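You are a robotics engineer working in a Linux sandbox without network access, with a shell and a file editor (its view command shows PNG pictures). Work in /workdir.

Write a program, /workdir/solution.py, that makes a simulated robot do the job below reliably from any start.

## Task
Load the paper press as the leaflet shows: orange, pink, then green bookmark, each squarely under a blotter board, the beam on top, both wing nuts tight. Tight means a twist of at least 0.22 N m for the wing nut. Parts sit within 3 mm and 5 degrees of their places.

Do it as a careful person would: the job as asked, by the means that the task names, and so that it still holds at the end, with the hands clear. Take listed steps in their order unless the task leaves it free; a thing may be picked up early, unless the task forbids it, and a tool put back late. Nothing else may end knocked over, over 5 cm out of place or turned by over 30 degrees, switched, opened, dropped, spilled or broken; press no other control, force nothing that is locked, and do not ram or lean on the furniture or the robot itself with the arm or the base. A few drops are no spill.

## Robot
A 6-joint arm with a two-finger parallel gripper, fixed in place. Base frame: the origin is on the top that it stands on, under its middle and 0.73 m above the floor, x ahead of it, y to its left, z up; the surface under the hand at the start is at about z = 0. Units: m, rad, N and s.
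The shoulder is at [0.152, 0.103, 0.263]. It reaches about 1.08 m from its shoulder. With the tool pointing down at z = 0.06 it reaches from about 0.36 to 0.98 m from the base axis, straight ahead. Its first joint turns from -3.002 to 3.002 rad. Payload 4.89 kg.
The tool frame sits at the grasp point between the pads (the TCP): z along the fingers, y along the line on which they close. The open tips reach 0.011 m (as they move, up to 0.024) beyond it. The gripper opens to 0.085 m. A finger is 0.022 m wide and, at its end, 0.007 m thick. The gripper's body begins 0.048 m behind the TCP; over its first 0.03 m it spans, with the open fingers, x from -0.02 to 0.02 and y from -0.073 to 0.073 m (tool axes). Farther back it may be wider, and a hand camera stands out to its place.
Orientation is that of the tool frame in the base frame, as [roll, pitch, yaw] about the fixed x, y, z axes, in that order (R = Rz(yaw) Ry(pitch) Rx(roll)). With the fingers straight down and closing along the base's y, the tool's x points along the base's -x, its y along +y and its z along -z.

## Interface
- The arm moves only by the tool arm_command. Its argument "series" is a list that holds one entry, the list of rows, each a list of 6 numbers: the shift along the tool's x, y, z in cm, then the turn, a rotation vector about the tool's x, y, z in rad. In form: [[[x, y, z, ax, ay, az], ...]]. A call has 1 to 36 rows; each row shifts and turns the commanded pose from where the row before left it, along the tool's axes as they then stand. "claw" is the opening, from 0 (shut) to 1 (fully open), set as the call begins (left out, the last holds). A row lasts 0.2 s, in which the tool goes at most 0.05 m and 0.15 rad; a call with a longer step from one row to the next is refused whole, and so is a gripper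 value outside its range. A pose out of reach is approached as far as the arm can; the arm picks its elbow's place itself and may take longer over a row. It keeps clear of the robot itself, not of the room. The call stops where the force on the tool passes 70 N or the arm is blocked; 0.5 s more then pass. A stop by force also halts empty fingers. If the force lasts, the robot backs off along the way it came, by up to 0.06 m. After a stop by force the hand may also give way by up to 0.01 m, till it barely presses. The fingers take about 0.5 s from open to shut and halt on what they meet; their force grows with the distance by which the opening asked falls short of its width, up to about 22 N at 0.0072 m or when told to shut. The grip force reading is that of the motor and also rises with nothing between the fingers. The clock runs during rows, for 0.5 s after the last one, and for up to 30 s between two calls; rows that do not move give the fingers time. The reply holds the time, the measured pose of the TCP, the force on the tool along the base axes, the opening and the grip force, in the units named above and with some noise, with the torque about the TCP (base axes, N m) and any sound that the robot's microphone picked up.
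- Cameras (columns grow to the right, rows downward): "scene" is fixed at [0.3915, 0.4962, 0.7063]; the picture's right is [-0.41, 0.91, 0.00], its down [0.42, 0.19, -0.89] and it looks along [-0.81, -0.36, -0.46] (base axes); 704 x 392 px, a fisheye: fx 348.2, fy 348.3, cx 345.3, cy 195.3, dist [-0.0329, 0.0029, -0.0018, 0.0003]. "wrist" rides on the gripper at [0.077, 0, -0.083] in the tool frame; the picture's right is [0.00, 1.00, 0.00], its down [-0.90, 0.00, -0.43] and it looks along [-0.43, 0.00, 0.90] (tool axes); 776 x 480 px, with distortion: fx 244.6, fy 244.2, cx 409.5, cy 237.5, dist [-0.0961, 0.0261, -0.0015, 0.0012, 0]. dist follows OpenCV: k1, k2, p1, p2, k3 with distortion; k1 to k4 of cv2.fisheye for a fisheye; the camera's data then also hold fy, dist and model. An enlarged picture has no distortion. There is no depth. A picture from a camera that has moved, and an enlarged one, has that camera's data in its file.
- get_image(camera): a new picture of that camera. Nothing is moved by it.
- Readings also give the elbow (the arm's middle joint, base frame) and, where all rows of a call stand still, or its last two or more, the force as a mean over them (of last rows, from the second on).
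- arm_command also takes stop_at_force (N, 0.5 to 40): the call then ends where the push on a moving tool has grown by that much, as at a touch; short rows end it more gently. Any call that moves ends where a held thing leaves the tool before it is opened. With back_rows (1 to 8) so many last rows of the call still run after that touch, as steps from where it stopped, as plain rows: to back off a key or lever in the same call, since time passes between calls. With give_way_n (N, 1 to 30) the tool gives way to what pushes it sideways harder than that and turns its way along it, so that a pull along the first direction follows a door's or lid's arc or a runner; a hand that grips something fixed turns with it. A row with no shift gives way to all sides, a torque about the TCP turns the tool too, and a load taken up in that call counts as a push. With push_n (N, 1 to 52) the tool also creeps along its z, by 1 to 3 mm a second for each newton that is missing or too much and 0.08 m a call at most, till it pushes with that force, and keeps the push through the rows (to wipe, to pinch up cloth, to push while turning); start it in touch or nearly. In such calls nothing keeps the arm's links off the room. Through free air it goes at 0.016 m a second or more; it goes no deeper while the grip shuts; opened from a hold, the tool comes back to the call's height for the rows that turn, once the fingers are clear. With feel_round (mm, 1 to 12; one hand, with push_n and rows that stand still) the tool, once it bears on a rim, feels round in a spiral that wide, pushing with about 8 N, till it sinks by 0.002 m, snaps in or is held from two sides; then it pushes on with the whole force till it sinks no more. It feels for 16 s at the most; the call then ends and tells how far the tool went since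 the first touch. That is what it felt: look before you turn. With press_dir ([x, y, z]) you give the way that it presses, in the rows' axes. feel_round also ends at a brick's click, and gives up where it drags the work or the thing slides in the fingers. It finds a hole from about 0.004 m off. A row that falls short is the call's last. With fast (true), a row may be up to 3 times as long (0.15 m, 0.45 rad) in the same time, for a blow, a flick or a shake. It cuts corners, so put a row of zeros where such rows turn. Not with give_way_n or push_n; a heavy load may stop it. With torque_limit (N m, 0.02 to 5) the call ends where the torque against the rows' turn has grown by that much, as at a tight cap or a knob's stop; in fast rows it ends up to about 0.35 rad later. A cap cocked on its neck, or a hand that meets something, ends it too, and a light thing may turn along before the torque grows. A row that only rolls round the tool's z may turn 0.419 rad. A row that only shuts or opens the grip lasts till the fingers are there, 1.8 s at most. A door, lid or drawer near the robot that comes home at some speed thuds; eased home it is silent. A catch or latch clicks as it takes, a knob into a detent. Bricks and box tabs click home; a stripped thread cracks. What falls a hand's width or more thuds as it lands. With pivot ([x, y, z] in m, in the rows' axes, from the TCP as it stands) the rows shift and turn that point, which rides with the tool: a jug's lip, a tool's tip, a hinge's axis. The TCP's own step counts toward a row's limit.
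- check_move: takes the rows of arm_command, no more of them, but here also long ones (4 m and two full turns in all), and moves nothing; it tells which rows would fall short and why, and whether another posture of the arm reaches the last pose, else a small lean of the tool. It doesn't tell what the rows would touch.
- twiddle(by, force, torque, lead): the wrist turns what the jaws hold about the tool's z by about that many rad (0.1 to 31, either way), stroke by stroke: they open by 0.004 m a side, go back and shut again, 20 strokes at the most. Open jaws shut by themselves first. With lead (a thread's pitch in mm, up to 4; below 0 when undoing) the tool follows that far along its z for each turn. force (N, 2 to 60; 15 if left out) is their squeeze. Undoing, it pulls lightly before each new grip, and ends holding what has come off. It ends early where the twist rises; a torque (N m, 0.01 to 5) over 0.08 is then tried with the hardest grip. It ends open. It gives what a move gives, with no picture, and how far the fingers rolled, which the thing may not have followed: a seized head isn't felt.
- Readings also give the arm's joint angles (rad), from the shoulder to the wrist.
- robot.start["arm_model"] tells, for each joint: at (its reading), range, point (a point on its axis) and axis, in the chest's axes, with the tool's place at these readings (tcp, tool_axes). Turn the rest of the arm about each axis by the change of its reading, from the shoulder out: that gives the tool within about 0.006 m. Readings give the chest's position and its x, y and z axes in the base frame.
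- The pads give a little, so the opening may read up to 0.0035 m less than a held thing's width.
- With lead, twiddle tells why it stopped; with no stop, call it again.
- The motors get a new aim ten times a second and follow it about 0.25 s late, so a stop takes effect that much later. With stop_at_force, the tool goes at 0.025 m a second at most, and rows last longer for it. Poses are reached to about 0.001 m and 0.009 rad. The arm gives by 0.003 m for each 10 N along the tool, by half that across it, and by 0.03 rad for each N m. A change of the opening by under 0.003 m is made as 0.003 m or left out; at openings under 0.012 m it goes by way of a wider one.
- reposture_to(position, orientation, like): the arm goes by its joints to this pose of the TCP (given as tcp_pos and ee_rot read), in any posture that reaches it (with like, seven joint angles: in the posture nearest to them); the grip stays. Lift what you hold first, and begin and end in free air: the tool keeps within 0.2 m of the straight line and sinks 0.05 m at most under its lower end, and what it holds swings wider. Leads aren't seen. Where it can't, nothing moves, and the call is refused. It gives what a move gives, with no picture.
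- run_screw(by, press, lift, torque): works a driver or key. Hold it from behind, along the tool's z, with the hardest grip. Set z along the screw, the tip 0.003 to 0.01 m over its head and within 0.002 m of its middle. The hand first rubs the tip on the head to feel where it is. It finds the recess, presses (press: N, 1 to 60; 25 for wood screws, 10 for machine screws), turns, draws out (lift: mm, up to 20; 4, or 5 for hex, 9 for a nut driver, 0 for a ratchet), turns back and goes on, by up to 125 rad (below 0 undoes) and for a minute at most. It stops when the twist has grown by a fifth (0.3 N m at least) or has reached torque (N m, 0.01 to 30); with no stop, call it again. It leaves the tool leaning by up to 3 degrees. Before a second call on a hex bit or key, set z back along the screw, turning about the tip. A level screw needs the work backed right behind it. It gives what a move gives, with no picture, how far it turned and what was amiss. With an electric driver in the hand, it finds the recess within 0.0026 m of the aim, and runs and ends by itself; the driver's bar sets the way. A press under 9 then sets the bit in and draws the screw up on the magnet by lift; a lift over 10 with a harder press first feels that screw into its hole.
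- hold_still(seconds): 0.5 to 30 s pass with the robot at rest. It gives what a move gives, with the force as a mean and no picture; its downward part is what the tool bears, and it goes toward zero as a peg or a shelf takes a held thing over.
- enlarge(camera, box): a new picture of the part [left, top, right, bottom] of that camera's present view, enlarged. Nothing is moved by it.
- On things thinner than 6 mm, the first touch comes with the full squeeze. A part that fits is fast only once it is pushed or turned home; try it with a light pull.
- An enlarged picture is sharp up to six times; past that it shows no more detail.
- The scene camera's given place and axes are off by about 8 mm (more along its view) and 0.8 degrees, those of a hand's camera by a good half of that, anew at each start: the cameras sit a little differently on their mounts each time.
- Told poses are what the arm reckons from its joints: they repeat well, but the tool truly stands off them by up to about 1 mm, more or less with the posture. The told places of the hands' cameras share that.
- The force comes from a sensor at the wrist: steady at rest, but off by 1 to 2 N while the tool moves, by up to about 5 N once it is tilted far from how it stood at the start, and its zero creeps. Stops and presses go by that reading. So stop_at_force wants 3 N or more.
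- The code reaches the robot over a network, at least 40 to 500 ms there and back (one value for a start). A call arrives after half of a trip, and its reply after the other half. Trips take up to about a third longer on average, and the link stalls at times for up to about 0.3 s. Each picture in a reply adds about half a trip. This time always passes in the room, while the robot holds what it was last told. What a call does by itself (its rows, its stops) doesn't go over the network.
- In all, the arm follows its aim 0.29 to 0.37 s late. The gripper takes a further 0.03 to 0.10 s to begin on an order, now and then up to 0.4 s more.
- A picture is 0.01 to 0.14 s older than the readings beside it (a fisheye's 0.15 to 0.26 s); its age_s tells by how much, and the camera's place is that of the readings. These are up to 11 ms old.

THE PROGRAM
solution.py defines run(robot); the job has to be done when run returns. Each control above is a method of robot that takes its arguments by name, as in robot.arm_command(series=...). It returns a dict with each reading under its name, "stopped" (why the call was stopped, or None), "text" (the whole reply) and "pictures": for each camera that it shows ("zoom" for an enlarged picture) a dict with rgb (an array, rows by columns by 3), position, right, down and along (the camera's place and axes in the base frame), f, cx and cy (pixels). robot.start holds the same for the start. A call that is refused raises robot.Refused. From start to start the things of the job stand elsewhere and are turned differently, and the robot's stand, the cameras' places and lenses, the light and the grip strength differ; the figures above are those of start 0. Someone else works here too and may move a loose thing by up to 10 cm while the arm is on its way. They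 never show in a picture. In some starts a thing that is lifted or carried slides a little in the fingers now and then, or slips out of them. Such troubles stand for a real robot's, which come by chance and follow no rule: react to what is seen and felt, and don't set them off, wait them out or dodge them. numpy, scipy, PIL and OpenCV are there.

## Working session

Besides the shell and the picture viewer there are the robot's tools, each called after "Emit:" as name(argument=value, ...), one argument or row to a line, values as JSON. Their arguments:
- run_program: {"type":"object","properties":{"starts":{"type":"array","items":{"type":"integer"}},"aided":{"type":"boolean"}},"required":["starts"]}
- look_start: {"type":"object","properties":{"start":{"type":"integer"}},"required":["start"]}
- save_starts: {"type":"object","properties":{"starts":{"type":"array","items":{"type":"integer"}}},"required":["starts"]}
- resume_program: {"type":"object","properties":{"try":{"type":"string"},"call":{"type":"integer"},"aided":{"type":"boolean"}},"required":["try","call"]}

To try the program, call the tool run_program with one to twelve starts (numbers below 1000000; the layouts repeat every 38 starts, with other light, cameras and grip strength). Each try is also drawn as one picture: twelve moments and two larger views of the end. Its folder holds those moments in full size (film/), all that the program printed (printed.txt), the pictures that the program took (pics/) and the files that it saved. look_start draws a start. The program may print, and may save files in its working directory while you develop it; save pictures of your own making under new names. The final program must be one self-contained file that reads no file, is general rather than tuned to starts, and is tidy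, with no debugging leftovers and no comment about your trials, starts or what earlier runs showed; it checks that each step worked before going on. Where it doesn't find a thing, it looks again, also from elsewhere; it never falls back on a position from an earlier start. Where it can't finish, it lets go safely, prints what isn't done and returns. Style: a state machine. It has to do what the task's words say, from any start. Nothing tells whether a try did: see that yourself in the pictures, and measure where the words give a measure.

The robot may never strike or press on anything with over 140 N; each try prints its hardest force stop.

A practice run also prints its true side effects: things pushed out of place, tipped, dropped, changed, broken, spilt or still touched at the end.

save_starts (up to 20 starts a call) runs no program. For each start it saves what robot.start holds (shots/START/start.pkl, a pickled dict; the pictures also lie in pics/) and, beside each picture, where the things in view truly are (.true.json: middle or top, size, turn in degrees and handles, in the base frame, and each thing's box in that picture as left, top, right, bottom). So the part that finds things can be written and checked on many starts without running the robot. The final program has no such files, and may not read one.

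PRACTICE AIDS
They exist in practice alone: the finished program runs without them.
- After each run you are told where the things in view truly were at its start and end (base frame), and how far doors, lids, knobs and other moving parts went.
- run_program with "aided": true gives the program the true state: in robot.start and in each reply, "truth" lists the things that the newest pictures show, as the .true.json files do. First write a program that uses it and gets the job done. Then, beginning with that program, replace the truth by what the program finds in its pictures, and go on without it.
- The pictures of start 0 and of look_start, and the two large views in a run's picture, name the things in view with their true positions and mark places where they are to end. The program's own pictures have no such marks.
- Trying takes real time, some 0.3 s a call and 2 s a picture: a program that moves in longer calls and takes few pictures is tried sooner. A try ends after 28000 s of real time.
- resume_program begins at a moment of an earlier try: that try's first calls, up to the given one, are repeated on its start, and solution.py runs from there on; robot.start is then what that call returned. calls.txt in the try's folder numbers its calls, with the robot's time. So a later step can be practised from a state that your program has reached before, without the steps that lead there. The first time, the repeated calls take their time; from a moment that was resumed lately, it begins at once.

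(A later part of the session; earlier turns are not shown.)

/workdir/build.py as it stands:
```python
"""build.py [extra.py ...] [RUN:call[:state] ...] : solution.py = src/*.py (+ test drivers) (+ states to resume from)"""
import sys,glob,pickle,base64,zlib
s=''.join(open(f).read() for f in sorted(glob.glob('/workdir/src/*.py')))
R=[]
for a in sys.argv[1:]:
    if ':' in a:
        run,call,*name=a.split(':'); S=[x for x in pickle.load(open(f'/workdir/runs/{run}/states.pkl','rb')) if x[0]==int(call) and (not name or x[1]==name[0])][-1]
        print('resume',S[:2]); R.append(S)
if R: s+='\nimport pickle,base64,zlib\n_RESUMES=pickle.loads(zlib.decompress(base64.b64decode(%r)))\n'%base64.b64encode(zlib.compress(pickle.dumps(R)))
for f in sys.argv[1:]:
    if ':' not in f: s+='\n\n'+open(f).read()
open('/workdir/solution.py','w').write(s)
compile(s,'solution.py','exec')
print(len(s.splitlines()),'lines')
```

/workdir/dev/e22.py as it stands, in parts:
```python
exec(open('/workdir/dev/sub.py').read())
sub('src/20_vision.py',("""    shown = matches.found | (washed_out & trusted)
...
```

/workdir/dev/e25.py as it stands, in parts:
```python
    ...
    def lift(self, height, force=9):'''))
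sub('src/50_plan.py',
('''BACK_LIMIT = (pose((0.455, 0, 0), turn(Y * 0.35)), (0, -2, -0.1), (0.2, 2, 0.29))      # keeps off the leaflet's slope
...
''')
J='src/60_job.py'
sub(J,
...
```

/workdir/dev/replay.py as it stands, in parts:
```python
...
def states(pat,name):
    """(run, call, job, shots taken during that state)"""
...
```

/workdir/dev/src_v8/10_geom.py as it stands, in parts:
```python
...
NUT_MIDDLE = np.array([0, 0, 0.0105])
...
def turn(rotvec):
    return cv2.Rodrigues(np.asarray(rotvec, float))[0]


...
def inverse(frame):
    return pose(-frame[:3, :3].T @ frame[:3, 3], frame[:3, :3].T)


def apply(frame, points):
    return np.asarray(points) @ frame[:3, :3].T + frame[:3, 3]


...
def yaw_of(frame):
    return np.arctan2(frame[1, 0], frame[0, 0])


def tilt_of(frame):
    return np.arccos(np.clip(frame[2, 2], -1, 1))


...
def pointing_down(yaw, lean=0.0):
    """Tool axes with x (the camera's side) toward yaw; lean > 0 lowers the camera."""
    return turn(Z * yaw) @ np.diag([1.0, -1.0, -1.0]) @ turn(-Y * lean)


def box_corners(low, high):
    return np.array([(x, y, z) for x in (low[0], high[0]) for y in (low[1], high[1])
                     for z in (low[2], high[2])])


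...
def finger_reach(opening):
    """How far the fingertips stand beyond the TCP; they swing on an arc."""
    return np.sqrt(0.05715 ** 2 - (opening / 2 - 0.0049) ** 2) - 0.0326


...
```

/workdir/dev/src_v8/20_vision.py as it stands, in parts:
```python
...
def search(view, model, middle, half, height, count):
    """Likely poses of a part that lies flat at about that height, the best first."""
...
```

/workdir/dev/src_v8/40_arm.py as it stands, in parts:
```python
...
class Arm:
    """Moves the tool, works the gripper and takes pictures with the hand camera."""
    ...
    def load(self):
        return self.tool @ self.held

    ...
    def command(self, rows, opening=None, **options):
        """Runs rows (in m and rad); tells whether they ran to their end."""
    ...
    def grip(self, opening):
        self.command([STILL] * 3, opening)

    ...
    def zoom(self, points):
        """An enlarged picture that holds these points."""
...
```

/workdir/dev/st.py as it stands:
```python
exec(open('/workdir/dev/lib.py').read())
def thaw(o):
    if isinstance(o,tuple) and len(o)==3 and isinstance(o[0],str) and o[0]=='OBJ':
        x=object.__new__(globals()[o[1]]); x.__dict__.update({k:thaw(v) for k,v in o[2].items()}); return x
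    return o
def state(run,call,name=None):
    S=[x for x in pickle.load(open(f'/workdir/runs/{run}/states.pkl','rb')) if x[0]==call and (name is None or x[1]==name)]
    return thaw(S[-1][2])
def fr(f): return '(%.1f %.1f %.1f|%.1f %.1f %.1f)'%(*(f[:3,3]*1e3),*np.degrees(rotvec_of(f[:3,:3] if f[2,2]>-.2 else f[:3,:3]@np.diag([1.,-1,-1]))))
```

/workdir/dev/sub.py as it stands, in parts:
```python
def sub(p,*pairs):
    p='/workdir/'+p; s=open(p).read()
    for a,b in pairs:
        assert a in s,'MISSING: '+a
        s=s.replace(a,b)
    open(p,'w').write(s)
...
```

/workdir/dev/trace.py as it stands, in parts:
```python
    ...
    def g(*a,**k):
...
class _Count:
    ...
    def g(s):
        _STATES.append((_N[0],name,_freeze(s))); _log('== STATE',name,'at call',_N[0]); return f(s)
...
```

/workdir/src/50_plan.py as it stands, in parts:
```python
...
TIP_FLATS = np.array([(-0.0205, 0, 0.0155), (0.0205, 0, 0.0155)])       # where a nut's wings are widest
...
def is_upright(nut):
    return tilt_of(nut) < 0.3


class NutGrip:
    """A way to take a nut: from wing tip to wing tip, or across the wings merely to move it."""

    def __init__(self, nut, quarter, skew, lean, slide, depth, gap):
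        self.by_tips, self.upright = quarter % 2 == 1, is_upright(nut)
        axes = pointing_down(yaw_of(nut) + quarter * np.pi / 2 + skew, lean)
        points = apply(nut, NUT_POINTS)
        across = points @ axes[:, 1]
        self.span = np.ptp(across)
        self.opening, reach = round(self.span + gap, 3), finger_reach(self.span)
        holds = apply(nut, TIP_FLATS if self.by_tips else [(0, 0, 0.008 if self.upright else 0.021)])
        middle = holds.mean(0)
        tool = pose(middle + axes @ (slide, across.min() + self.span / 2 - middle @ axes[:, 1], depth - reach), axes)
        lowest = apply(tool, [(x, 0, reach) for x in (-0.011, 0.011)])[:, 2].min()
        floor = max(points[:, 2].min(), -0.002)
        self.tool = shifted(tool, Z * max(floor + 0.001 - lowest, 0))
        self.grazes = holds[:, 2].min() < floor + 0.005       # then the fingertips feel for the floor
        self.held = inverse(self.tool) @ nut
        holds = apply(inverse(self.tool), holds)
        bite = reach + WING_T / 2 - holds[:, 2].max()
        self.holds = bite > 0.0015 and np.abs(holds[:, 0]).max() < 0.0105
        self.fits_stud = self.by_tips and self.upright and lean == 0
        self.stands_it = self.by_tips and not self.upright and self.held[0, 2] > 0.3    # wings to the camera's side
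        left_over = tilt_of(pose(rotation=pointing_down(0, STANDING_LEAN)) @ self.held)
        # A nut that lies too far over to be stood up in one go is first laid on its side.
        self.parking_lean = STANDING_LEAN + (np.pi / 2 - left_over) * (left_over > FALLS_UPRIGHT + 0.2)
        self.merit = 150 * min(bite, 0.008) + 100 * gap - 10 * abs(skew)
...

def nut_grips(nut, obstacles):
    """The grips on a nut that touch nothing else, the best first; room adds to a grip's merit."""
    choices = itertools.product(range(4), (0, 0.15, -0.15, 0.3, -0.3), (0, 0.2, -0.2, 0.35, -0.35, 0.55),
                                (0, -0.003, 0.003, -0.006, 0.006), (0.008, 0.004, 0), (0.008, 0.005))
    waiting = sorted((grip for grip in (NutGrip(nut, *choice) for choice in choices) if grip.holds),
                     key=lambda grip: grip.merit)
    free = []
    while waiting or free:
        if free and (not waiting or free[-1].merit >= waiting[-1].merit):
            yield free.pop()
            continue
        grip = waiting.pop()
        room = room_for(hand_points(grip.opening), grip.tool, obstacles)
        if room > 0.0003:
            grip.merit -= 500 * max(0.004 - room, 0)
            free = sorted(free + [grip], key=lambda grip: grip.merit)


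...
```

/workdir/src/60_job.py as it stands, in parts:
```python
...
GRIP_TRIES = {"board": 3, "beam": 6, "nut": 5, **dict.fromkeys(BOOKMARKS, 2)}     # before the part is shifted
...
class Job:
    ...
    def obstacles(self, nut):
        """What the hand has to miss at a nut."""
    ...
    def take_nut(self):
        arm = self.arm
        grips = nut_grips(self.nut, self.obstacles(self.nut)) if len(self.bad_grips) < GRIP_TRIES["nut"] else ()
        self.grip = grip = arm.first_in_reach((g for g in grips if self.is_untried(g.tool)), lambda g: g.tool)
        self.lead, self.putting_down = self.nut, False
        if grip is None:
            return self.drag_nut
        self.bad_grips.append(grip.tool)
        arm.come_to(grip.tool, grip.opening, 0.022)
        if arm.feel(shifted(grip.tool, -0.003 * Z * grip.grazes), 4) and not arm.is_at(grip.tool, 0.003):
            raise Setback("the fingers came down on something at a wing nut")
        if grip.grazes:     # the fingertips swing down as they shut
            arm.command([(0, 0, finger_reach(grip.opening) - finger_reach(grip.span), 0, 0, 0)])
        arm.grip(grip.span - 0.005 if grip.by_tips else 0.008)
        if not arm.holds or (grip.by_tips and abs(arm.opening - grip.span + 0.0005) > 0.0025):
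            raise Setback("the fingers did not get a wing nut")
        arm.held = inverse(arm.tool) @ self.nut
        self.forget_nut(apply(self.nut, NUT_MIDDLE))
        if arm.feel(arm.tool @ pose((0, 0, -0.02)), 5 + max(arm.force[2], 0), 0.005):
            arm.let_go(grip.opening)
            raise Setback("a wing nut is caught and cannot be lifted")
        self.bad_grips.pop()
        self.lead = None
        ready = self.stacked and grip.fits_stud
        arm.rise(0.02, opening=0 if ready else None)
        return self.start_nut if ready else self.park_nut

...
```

View /workdir/dev/view.png

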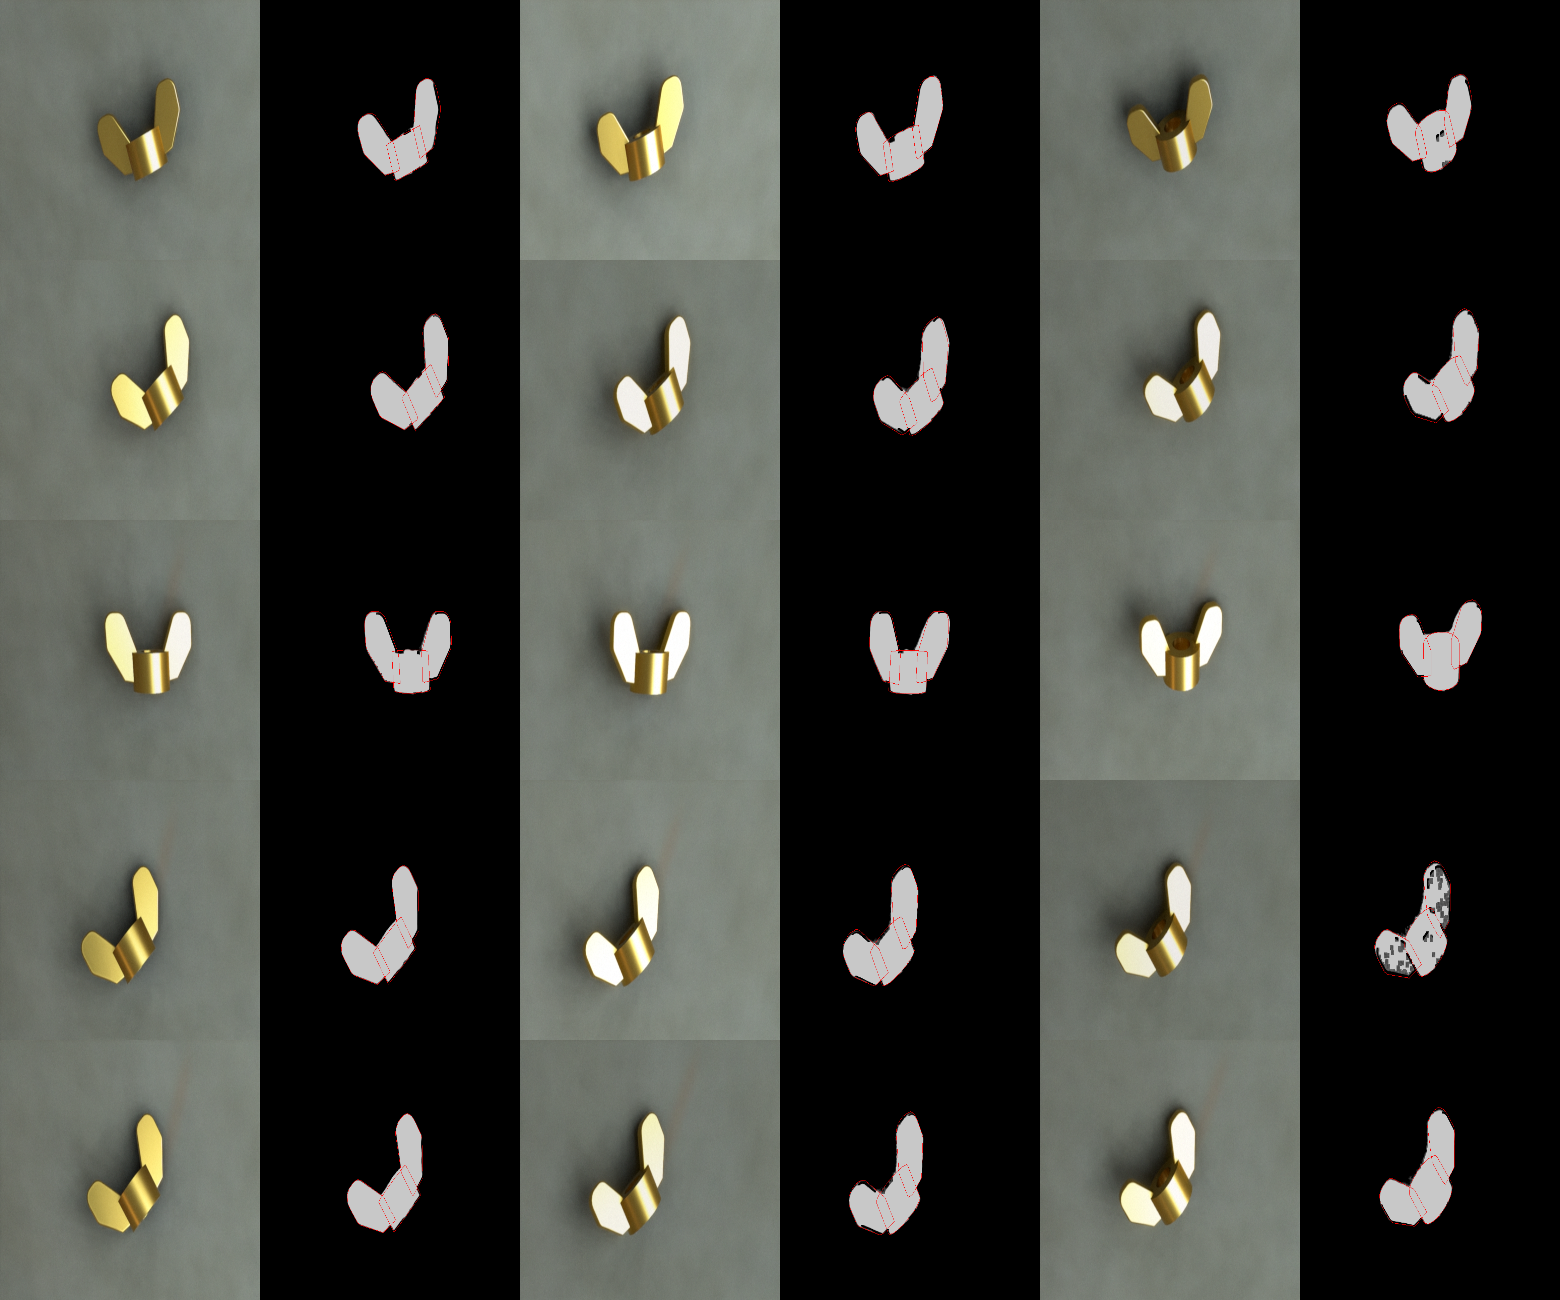

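```bash
cd /workdir && cat > dev/t_ng.py <<'EOF'
exec(open('/workdir/dev/st.py').read())
import re
rows=[]
for d in sorted(glob.glob('/workdir/runs/0[5-9]*')):
    try: S=pickle.load(open(d+'/states.pkl','rb')); L=open(d+'/log.txt').read().split('\n')
    except Exception: continue
    if len(S)<8: continue
    for a,b in zip(S,S[1:]):
        if a[1]!='take_nut' or b[1]=='drag_nut': continue
        j=thaw(b[2]); n=thaw(a[2]).nut; g=j.grip
        if g is None or not g.by_tips or g.upright: continue
        ok=b[1]!='recover'
        calls={int(m[1]):l for l in L for m in [re.match(r' +#(\d+) t',l)] if m and a[0]<int(m[1])<=b[0]}
        shut=[l for c,l in sorted(calls.items()) if float(re.search(r' w([\d.]+)',l)[1])<g.span*1e3+3]
        touch=[l for c,l in sorted(calls.items()) if 'stopped in' in l]
        z=lambda l: float(re.search(r'\(\S+ \S+ (\S+)\|',l)[1])
        rows.append((round(abs(np.degrees(np.arcsin(n[2,0])))),ok,d[14:],a[0],round(np.degrees(tilt_of(n))),round(apply(n,NUT_MIDDLE)[2]*1e3,1),round(np.degrees(tilt_of(g.tool@np.diag([1.,-1,-1,1])))),g.grazes,np.round(apply(g.held,TIP_FLATS)[:,0]*1e3,1),z(touch[0]) if touch else None,(z(shut[0]),re.search(r' w[\d.]+ g[\d.]+',shut[0])[0]) if shut else None))
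for lo,hi in ((0,8),(8,16),(16,30),(30,90)):
    R=[r for r in rows if lo<=r[0]<hi]; print(lo,hi,len(R),'ok',sum(r[1] for r in R))
for r in rows:
    if 16<=r[0]<30 and (not r[1] or r[2]>'060'): print(*r)
EOF
python dev/t_ng.py | tail -50
```

```text
0 8 74 ok 66
8 16 1 ok 1
16 30 45 ok 38
30 90 0 ok 0
20 True 060_start268 32 91 7.7 0 True [6. 6.] 21.0 (22.4, ' w39.6 g11.0')
20 True 060_start268 59 92 7.7 0 True [6. 6.] 21.1 (22.3, ' w40.0 g10.2')
20 True 060_start271 92 92 8.7 20 True [-4.  -8.9] 23.8 (25.1, ' w40.1 g16.7')
19 True 060_start271 118 91 7.5 0 True [-3. -3.] 21.3 (22.7, ' w39.5 g17.3')
21 True 060_start274 32 91 8.4 0 True [-6. -6.] None (22.9, ' w40.0 g12.8')
20 True 060_start280 77 91 8.0 0 True [-3. -3.] 21.0 (22.5, ' w39.6 g14.7')
20 True 060_start286 52 91 8.0 0 True [-3. -3.] 21.2 (23.1, ' w39.5 g19.5')
18 True 060_start286 118 91 7.8 0 True [-3. -3.] 21.7 (22.8, ' w39.5 g16.0')
20 True 060_start289 53 91 7.2 0 True [-3. -3.] 21.2 (22.5, ' w39.6 g12.0')
23 True 060_start292 105 91 8.1 0 True [-3. -3.] 21.4 (22.9, ' w39.7 g25.3')
21 True 060_start292 132 91 7.9 0 True [-3. -3.] 21.5 (23.0, ' w39.7 g27.1')
20 True 068_start304 78 91 7.4 0 True [-3. -3.] 21.1 (22.4, ' w39.6 g26.3')
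20 True 068_start307 54 91 8.0 0 True [-3. -3.] 21.4 (22.9, ' w39.6 g16.3')
21 True 068_start313 52 90 8.3 11 True [-7.6 -4.7] 22.9 (24.2, ' w39.7 g12.6')
19 True 068_start313 101 90 8.2 0 True [-3. -3.] 21.2 (22.5, ' w39.7 g10.8')
19 True 068_start322 78 91 7.7 0 True [-3. -3.] 21.3 (22.7, ' w39.6 g8.7')
20 True 068_start325 52 92 7.8 0 True [-3. -3.] 21.2 (22.7, ' w39.6 g19.1')
21 True 068_start328 79 90 7.8 0 True [-3. -3.] 21.9 (23.5, ' w39.6 g12.0')
20 True 068_start331 58 89 16.2 0 True [-3. -3.] None (30.7, ' w39.6 g14.9')
20 True 068_start334 32 90 8.1 0 True [-3. -3.] None (22.6, ' w39.6 g17.0')
19 True 068_start337 60 91 7.6 0 True [-3. -3.] 21.1 (22.6, ' w39.6 g8.2')
23 False 072_start342 52 91 7.3 0 True [-3. -3.] 21.2 (22.7, ' w34.3 g0.1')
22 False 072_start342 99 91 6.9 0 True [-3. -3.] 21.0 (22.9, ' w34.3 g0.7')
22 False 072_start342 113 89 7.6 0 True [-3. -3.] 21.2 (22.9, ' w32.9 g0.1')
22 False 072_start342 127 88 6.6 0 True [-3. -3.] 21.1 (22.7, ' w34.7 g0.8')
21 False 072_start342 160 89 7.3 0 True [-3. -3.] 21.1 (22.8, ' w34.7 g0.1')
23 False 072_start342 174 90 7.7 0 True [-3. -3.] 21.1 (22.8, ' w34.7 g0.2')
19 False 072_start342 188 91 6.6 0 True [-3. -3.] 21.0 (23.0, ' w32.9 g0.6')
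20 True 072_start344 32 90 8.2 0 True [6. 6.] None (22.8, ' w40.0 g14.3')
19 True 072_start344 59 90 9.1 0 True [6. 6.] None (22.7, ' w39.6 g14.2')
20 True 072_start345 78 92 8.1 0 True [-3. -3.] 21.1 (22.4, ' w39.7 g19.3')
21 True 072_start345 119 92 8.1 0 True [-3. -3.] 21.0 (22.3, ' w39.7 g19.8')
20 True 072_start349 76 91 8.9 0 True [-3. -3.] 21.5 (22.9, ' w40.0 g16.1')
20 True 072_start350 32 91 7.6 0 True [-6. -6.] None (21.7, ' w39.7 g19.7')
21 True 072_start360 75 90 8.0 0 True [-3. -3.] 21.0 (22.6, ' w39.6 g12.4')
20 True 072_start360 121 91 7.7 0 True [-3. -3.] 21.1 (22.6, ' w39.6 g11.5')
```

```bash
cd /workdir && cat > dev/x_ng.py <<'EOF'
# dev: pictures round the shutting on a nut; stop after take_nut
_grip=Arm.grip; _ims=[]
def _snap(a,t):
    v=a.zoom(apply(a.tool,box_corners((-.025,-.035,0),(.025,.035,.025)))); im=cv2.resize(np.clip(v.rgb,0,255).astype(np.uint8),(500,380)); cv2.putText(im,'%s w%.1f g%.1f z%.1f'%(t,a.opening*1e3,a.squeeze,a.tool[2,3]*1e3),(5,20),0,.6,(255,0,0),2); _ims.append(im)
    n=len(_ims); G=_ims+[np.zeros_like(im)]*(-n%3); cv2.imwrite('ng.png',np.vstack([np.hstack(G[i:i+3]) for i in range(0,len(G),3)])[...,::-1])
def _grip2(a,o):
    if o<a.opening: _snap(a,'before')
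    c=o<a.opening; _grip(a,o)
    if c: _snap(a,'after'); print('shut',round(a.opening*1e3,1),a.squeeze)
Arm.grip=_grip2
Job.park_nut=lambda s: print('GOT IT')
PATIENCE=7
EOF
python build.py 072_start342:99:take_nut dev/trace.py dev/x_ng.py
```

```text
resume (99, 'take_nut')
2172 lines
```

Emit:
resume_program(
  try="072_start342",
  call=99,
  aided=true,
)

```text
start 342: the program ran to its end; ended at 174 s after 12 calls; force stops 0; side effects: none; picture: runs/073_start342/film.png
truly, at the start (base frame, m): press base middle [0.252, -0.547, 0.046], turned -87.0 degrees; orange bookmark middle [0.302, -0.27, 0.017], turned -78.0 degrees; blotter board middle [0.208, -0.827, 0.02], turned -88.0 degrees; pink bookmark middle [0.383, -0.253, 0.017], turned -78.0 degrees; blotter board middle [0.29, -0.824, 0.02], turned -88.0 degrees; green bookmark middle [0.222, -0.288, 0.017], turned -78.0 degrees; blotter board middle [0.372, -0.821, 0.02], turned -88.0 degrees; press beam middle [0.416, -0.512, 0.017], turned -85.0 degrees; wing nut middle [0.352, -0.667, 0.009], turned -85.0 degrees; wing nut middle [0.09, -0.628, 0.009], turned -162.0 degrees; beam rest middle [0.387, -0.514, 0.008], turned -85.0 degrees; blotter rest middle [0.29, -0.824, 0.008], turned -88.0 degrees; press leaflet middle [0.57, -0.558, 0.133], turned -91.0 degrees; bookmark rest middle [0.302, -0.27, 0.008], turned -78.0 degrees
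truly, at the end (base frame, m): press base middle [0.252, -0.547, 0.046], turned -87.0 degrees; orange bookmark middle [0.302, -0.27, 0.017], turned -78.0 degrees; blotter board middle [0.208, -0.827, 0.02], turned -88.0 degrees; pink bookmark middle [0.383, -0.253, 0.017], turned -78.0 degrees; blotter board middle [0.29, -0.824, 0.02], turned -88.0 degrees; green bookmark middle [0.222, -0.288, 0.017], turned -78.0 degrees; blotter board middle [0.372, -0.821, 0.02], turned -88.0 degrees; press beam middle [0.416, -0.512, 0.017], turned -85.0 degrees; wing nut middle [0.058, -0.517, 0.009], turned -180.0 degrees; wing nut middle [0.04, -0.681, 0.011], turned -92.0 degrees; beam rest middle [0.387, -0.514, 0.008], turned -85.0 degrees; bookmark rest middle [0.302, -0.27, 0.008], turned -78.0 degrees; blotter rest middle [0.29, -0.824, 0.008], turned -88.0 degrees
shut 34.3 0.1
Setback: the fingers did not get a wing nut
Not done: lay the orange bookmark, lay the blotter board, lay the pink bookmark, lay the blotter board, lay the green bookmark, lay the blotter board, lay the beam, put a wing nut on its stud, put a wing nut on its stud, tighten the wing nuts
```

View /workdir/runs/073_start342/ng.png

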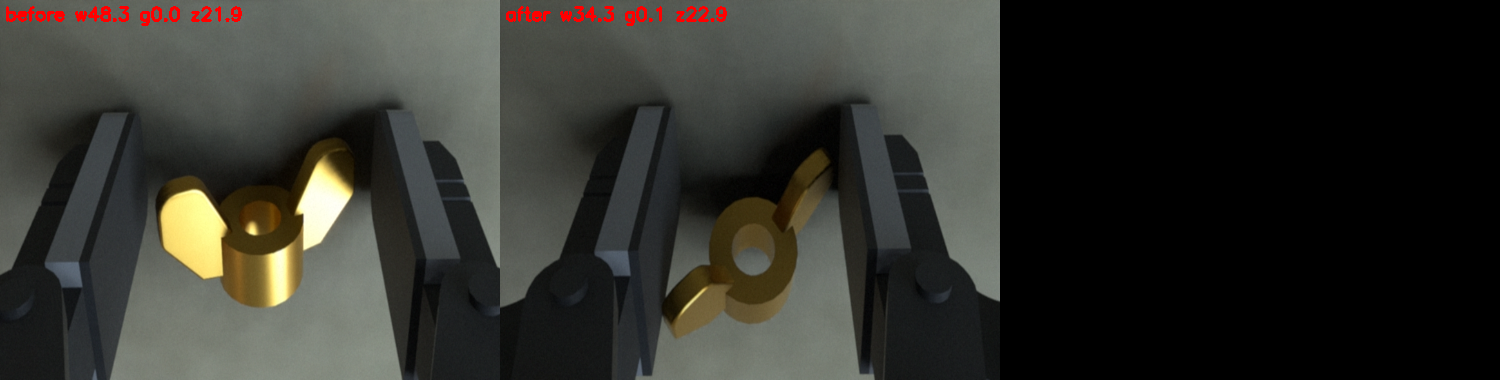

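```bash
cd /workdir && python - <<'EOF'
exec(open('dev/sub.py').read())
sub('src/50_plan.py',
('''    """A way to take a nut: from wing tip to wing tip, or across the wings merely to move it."""

    def __init__(self, nut, quarter, skew, lean, slide, depth, gap):
        self.by_tips, self.upright = quarter % 2 == 1, is_upright(nut)
        axes = pointing_down(yaw_of(nut) + quarter * np.pi / 2 + skew, lean)
''','''    """A way to take a nut: from wing tip to wing tip, or across the wings merely to move it.
    slant is the share of the wings' slope that the fingers follow."""

    def __init__(self, nut, slant, quarter, skew, lean, slide, depth, gap):
        self.by_tips, self.upright = quarter % 2 == 1, is_upright(nut)
        axes = pointing_down(yaw_of(nut) + quarter * np.pi / 2 + skew, lean)
        axes = axes @ turn(-X * slant * nut[2, 0] * (nut[:3, 0] @ axes[:, 1]))
'''),
('''        lowest = apply(tool, [(x, 0, reach) for x in (-0.011, 0.011)])[:, 2].min()
''','''        lowest = apply(tool, box_corners((-0.011, -self.span / 2 - 0.007, 0), (0.011, self.span / 2 + 0.007, reach)))
        lowest = lowest[:, 2].min()
'''),
('''        self.held = inverse(self.tool) @ nut
        holds''','''        self.sag = reach - finger_reach(self.opening) - abs(axes[2, 1]) * gap / 2      # as they shut
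        self.held = inverse(self.tool) @ nut
        holds'''),
('def nut_grips(nut, obstacles):','def nut_grips(nut, obstacles, slant):'),
('NutGrip(nut, *choice)','NutGrip(nut, slant, *choice)'))
sub('src/60_job.py',
('''        grips = nut_grips(self.nut, self.obstacles(self.nut)) if len(self.bad_grips) < GRIP_TRIES["nut"] else ()
''','''        tries = len(self.bad_grips)
        slant = 0.6 * (tries % 2)       # a raised wing may slide up between upright fingers
        grips = nut_grips(self.nut, self.obstacles(self.nut), slant) if tries < GRIP_TRIES["nut"] else ()
'''),
('''        if grip.grazes:     # the fingertips swing down as they shut
            arm.command([(0, 0, finger_reach(grip.opening) - finger_reach(grip.span), 0, 0, 0)])
''','''        if grip.grazes:
            arm.command([(0, 0, -grip.sag, 0, 0, 0)])
'''))
sub('dev/x_ng.py',("Job.park_nut=lambda s: print('GOT IT')\nPATIENCE=7","Job.find_part=lambda s: print('STANDING',len(s.standing))\nPATIENCE=40"))
EOF
cat > dev/t_ng2.py <<'EOF'
exec(open('/workdir/dev/st.py').read())
j=state('072_start342',99,'take_nut')
for slant in (0,.6):
    for g,_ in zip(nut_grips(j.nut,j.obstacles(j.nut),slant),range(3)): print(slant,fr(g.tool),g.by_tips,g.stands_it,round(g.span*1e3,1),round(g.sag*1e3,2),round(g.merit,2),apply(g.held,TIP_FLATS)*1e3)
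EOF
python dev/t_ng2.py; python build.py 072_start342:99:take_nut dev/trace.py dev/x_ng.py
```

```text
0 (62.9 -511.2 21.6|0.0 0.0 88.9) True True 39.5 1.32 3.62 [[ -3.    19.05  22.33]
 [ -3.   -19.05   7.2 ]]
0 (63.0 -508.2 21.6|0.0 0.0 88.9) True True 39.5 1.32 3.44 [[ -6.    19.05  22.33]
 [ -6.   -19.05   7.2 ]]
0 (62.9 -514.2 21.6|0.0 0.0 88.9) True True 39.5 1.32 3.44 [[ -0.    19.05  22.33]
 [ -0.   -19.05   7.2 ]]
0.6 (62.7 -518.7 23.2|0.0 0.0 -1.1) False False 22.2 0.56 2.0 [[ 19.09  -4.56  23.96]
 [-19.02  -4.56   8.83]]
0.6 (62.7 -518.7 23.2|0.0 0.0 178.9) False False 22.2 0.56 2.0 [[-19.09   4.56  23.96]
 [ 19.02   4.56   8.83]]
0.6 (65.7 -518.8 23.2|0.0 0.0 -1.1) False False 22.2 0.56 1.82 [[ 16.09  -4.56  23.96]
 [-22.02  -4.56   8.83]]
resume (99, 'take_nut')
2178 lines
```

```bash
cd /workdir && wc -l src/*.py && grep -n "slant" src/*.py && cat dev/t_ng2.py dev/x_ng.py
```

```text
    17 src/00_head.py
   183 src/10_geom.py
   467 src/20_vision.py
   162 src/30_nuts.py
   226 src/40_arm.py
   137 src/50_plan.py
   870 src/60_job.py
  2062 total
src/20_vision.py:388:    """A flat part fitted from a seed: level where that suits the pictures, else aslant."""
src/20_vision.py:394:    aslant = best_of(Fit(views, MODEL[kind], start, FREE, (8, 5, 5, 3, 1.5, 1)) for start in starts)
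src/20_vision.py:395:    return aslant if aslant.score > level.score + 0.1 else level
src/50_plan.py:70:    slant is the share of the wings' slope that the fingers follow."""
src/50_plan.py:72:    def __init__(self, nut, slant, quarter, skew, lean, slide, depth, gap):
src/50_plan.py:75:        axes = axes @ turn(-X * slant * nut[2, 0] * (nut[:3, 0] @ axes[:, 1]))
src/50_plan.py:106:def nut_grips(nut, obstacles, slant):
src/50_plan.py:110:    waiting = sorted((grip for grip in (NutGrip(nut, slant, *choice) for choice in choices) if grip.holds),
src/60_job.py:456:        """Pushes aslant at one end of a leaning part, so that it slides down and lies flat.  The ends take turns."""
src/60_job.py:637:        slant = 0.6 * (tries % 2)       # a raised wing may slide up between upright fingers
src/60_job.py:638:        grips = nut_grips(self.nut, self.obstacles(self.nut), slant) if tries < GRIP_TRIES["nut"] else ()
exec(open('/workdir/dev/st.py').read())
j=state('072_start342',99,'take_nut')
for slant in (0,.6):
    for g,_ in zip(nut_grips(j.nut,j.obstacles(j.nut),slant),range(3)): print(slant,fr(g.tool),g.by_tips,g.stands_it,round(g.span*1e3,1),round(g.sag*1e3,2),round(g.merit,2),apply(g.held,TIP_FLATS)*1e3)
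# dev: pictures round the shutting on a nut; stop after take_nut
_grip=Arm.grip; _ims=[]
def _snap(a,t):
    v=a.zoom(apply(a.tool,box_corners((-.025,-.035,0),(.025,.035,.025)))); im=cv2.resize(np.clip(v.rgb,0,255).astype(np.uint8),(500,380)); cv2.putText(im,'%s w%.1f g%.1f z%.1f'%(t,a.opening*1e3,a.squeeze,a.tool[2,3]*1e3),(5,20),0,.6,(255,0,0),2); _ims.append(im)
    n=len(_ims); G=_ims+[np.zeros_like(im)]*(-n%3); cv2.imwrite('ng.png',np.vstack([np.hstack(G[i:i+3]) for i in range(0,len(G),3)])[...,::-1])
def _grip2(a,o):
    if o<a.opening: _snap(a,'before')
    c=o<a.opening; _grip(a,o)
    if c: _snap(a,'after'); print('shut',round(a.opening*1e3,1),a.squeeze)
Arm.grip=_grip2
Job.find_part=lambda s: print('STANDING',len(s.standing))
PATIENCE=40
```

```bash
cd /workdir && cat src/50_plan.py
```

```text
# ---------------------------------------------------------------- room for the hand

CAMERA_BOX = ((0.03, -0.024, -0.125), (0.095, 0.024, -0.078))
WRIST_BOXES = [((-0.04, -0.04, -0.19), (0.04, 0.04, -0.15)), ((-0.055, -0.055, -0.29), (0.055, 0.055, -0.19))]
BODY_BOX = (np.eye(4), (-0.3, -0.235, -0.2), (0.15, 0.3, 0.3))      # the robot's body and the table under it
BACK_LIMIT = 0.455          # the leaflet slopes up from beyond this x
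TIP_FLATS = np.array([(-0.0205, 0, 0.0155), (0.0205, 0, 0.0155)])       # where a nut's wings are widest
NUT_SPAN = 0.041
STANDING_LEAN = -1.2        # the tool's lean as it stands a nut on the table
FALLS_UPRIGHT = 0.4         # a nut let go at up to this tilt surely drops onto its hub


def box_surface(low, high, spacing):
    axes = [np.linspace(a, b, int(np.ceil((b - a) / spacing)) + 1) for a, b in zip(low, high)]
    points = np.stack(np.meshgrid(*axes), -1).reshape(-1, 3)
    return points[(np.isclose(points, low) | np.isclose(points, high)).any(1)]


@functools.lru_cache
def hand_points(opening):
    boxes = hand_boxes(opening) + [CAMERA_BOX] + WRIST_BOXES
    return np.vstack([box_surface(low, high, 0.004 if high[2] > 0 else 0.007 if high[2] > -0.07 else 0.02)
                      for low, high in boxes])


def clearance(points, boxes):
    """About the least distance from the points to the boxes (frame, low corner, high corner)."""
    least = 1.0
    for frame, low, high in boxes:
        local = apply(inverse(frame), points)
        beyond = np.maximum(low - local, local - high).T
        least = min(least, np.maximum(np.maximum(beyond[0], beyond[1]), beyond[2]).min())
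        if least < 0:
            break
    return least


def room_for(hand, grip, obstacles):
    """The least room that the hand has as it comes in to a pose."""
    room = clearance(apply(grip, hand), obstacles)
    return room if room < 0 else min(room, clearance(apply(grip @ pose((0, 0, -0.02)), hand), obstacles))


def box_under(frame, kind, margin=0.0):
    """A flat part with all that is under it."""
    low, high = part_box(kind)
    return frame, (low[0], low[1] - margin, -0.2), (high[0], high[1] + margin, 0)


def post_box(frame, x, y, radius, top):
    return frame, (x - radius, y - radius, -0.05), (x + radius, y + radius, top)


def nut_box(place):
    return pose(place), (-0.022, -0.022, -0.03), (0.022, 0.022, 0.013)


def leaflet_box(foot):
    return pose((foot, 0, 0), turn(Y * 0.55)), (0, -2, -0.1), (0.2, 2, 0.34)


def is_upright(nut):
    return tilt_of(nut) < 0.3


class NutGrip:
    """A way to take a nut: from wing tip to wing tip, or across the wings merely to move it.
    slant is the share of the wings' slope that the fingers follow."""

    def __init__(self, nut, slant, quarter, skew, lean, slide, depth, gap):
        self.by_tips, self.upright = quarter % 2 == 1, is_upright(nut)
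        axes = pointing_down(yaw_of(nut) + quarter * np.pi / 2 + skew, lean)
        axes = axes @ turn(-X * slant * nut[2, 0] * (nut[:3, 0] @ axes[:, 1]))
        points = apply(nut, NUT_POINTS)
        across = points @ axes[:, 1]
        self.span = np.ptp(across)
        self.opening, reach = round(self.span + gap, 3), finger_reach(self.span)
        holds = apply(nut, TIP_FLATS if self.by_tips else [(0, 0, 0.008 if self.upright else 0.021)])
        middle = holds.mean(0)
        tool = pose(middle + axes @ (slide, across.min() + self.span / 2 - middle @ axes[:, 1], depth - reach), axes)
        lowest = apply(tool, box_corners((-0.011, -self.span / 2 - 0.007, 0), (0.011, self.span / 2 + 0.007, reach)))
        lowest = lowest[:, 2].min()
        floor = max(points[:, 2].min(), -0.002)
        self.tool = shifted(tool, Z * max(floor + 0.001 - lowest, 0))
        self.grazes = holds[:, 2].min() < floor + 0.005       # then the fingertips feel for the floor
        self.sag = reach - finger_reach(self.opening) - abs(axes[2, 1]) * gap / 2      # as they shut
        self.held = inverse(self.tool) @ nut
        holds = apply(inverse(self.tool), holds)
        bite = reach + WING_T / 2 - holds[:, 2].max()
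        self.holds = bite > 0.0015 and np.abs(holds[:, 0]).max() < 0.0105
        self.fits_stud = self.by_tips and self.upright and lean == 0
        self.stands_it = self.by_tips and not self.upright and self.held[0, 2] > 0.3    # wings to the camera's side
        left_over = tilt_of(pose(rotation=pointing_down(0, STANDING_LEAN)) @ self.held)
        # A nut that lies too far over to be stood up in one go is first laid on its side.
        self.parking_lean = STANDING_LEAN + (np.pi / 2 - left_over) * (left_over > FALLS_UPRIGHT + 0.2)
        self.merit = 150 * min(bite, 0.008) + 100 * gap - 10 * abs(skew)
        if self.upright:
            self.merit += 4 * self.by_tips - 10 * abs(lean) - 100 * abs(slide)
        else:
            self.merit += (self.stands_it * np.clip(2.5 - 3 * (left_over - FALLS_UPRIGHT), 0.5, 2.5)
                           - 2 * abs(lean) - 60 * abs(slide - 0.003 * self.stands_it))


def nut_grips(nut, obstacles, slant):
    """The grips on a nut that touch nothing else, the best first; room adds to a grip's merit."""
    choices = itertools.product(range(4), (0, 0.15, -0.15, 0.3, -0.3), (0, 0.2, -0.2, 0.35, -0.35, 0.55),
                                (0, -0.003, 0.003, -0.006, 0.006), (0.008, 0.004, 0), (0.008, 0.005))
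    waiting = sorted((grip for grip in (NutGrip(nut, slant, *choice) for choice in choices) if grip.holds),
                     key=lambda grip: grip.merit)
    free = []
    while waiting or free:
        if free and (not waiting or free[-1].merit >= waiting[-1].merit):
            yield free.pop()
            continue
        grip = waiting.pop()
        room = room_for(hand_points(grip.opening), grip.tool, obstacles)
        if room > 0.0003:
            grip.merit -= 500 * max(0.004 - room, 0)
            free = sorted(free + [grip], key=lambda grip: grip.merit)


def nut_drags(nut, obstacles):
    """Tool poses with the shut fingertips on a nut, each with the pose at which it has been
    drawn into more room; the best first."""
    points, hand = apply(nut, NUT_POINTS), hand_points(0)
    room = min(clearance(points, obstacles), 0.002)
    top = (*apply(nut, (0, 0, HUB_H))[:2], apply(nut, NUT_PIECES[0])[:, 2].max())
    ways = [way for way in 0.035 * rays_at(np.arange(16) * np.pi / 8)
            if all(clearance(points + share * way, obstacles) > room - 0.002 for share in (0.3, 0.6, 1))]
    ways.sort(key=lambda way: 0.05 * np.linalg.norm(top + way - WORK_MIDDLE)
              - min(clearance(points + way, obstacles), 0.03))
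    for way, lean, quarter in itertools.product(ways, (0, -0.25, 0.25, -0.5, 0.5), range(4)):
        tool = pose(top, pointing_down(yaw_of(nut) + (quarter + 1) * np.pi / 2, lean)) @ pose((0, 0, -finger_reach(0)))
        if all(room_for(hand, end, obstacles) > 0.001 for end in (tool, shifted(tool, way))):
            yield tool, shifted(tool, way)
```

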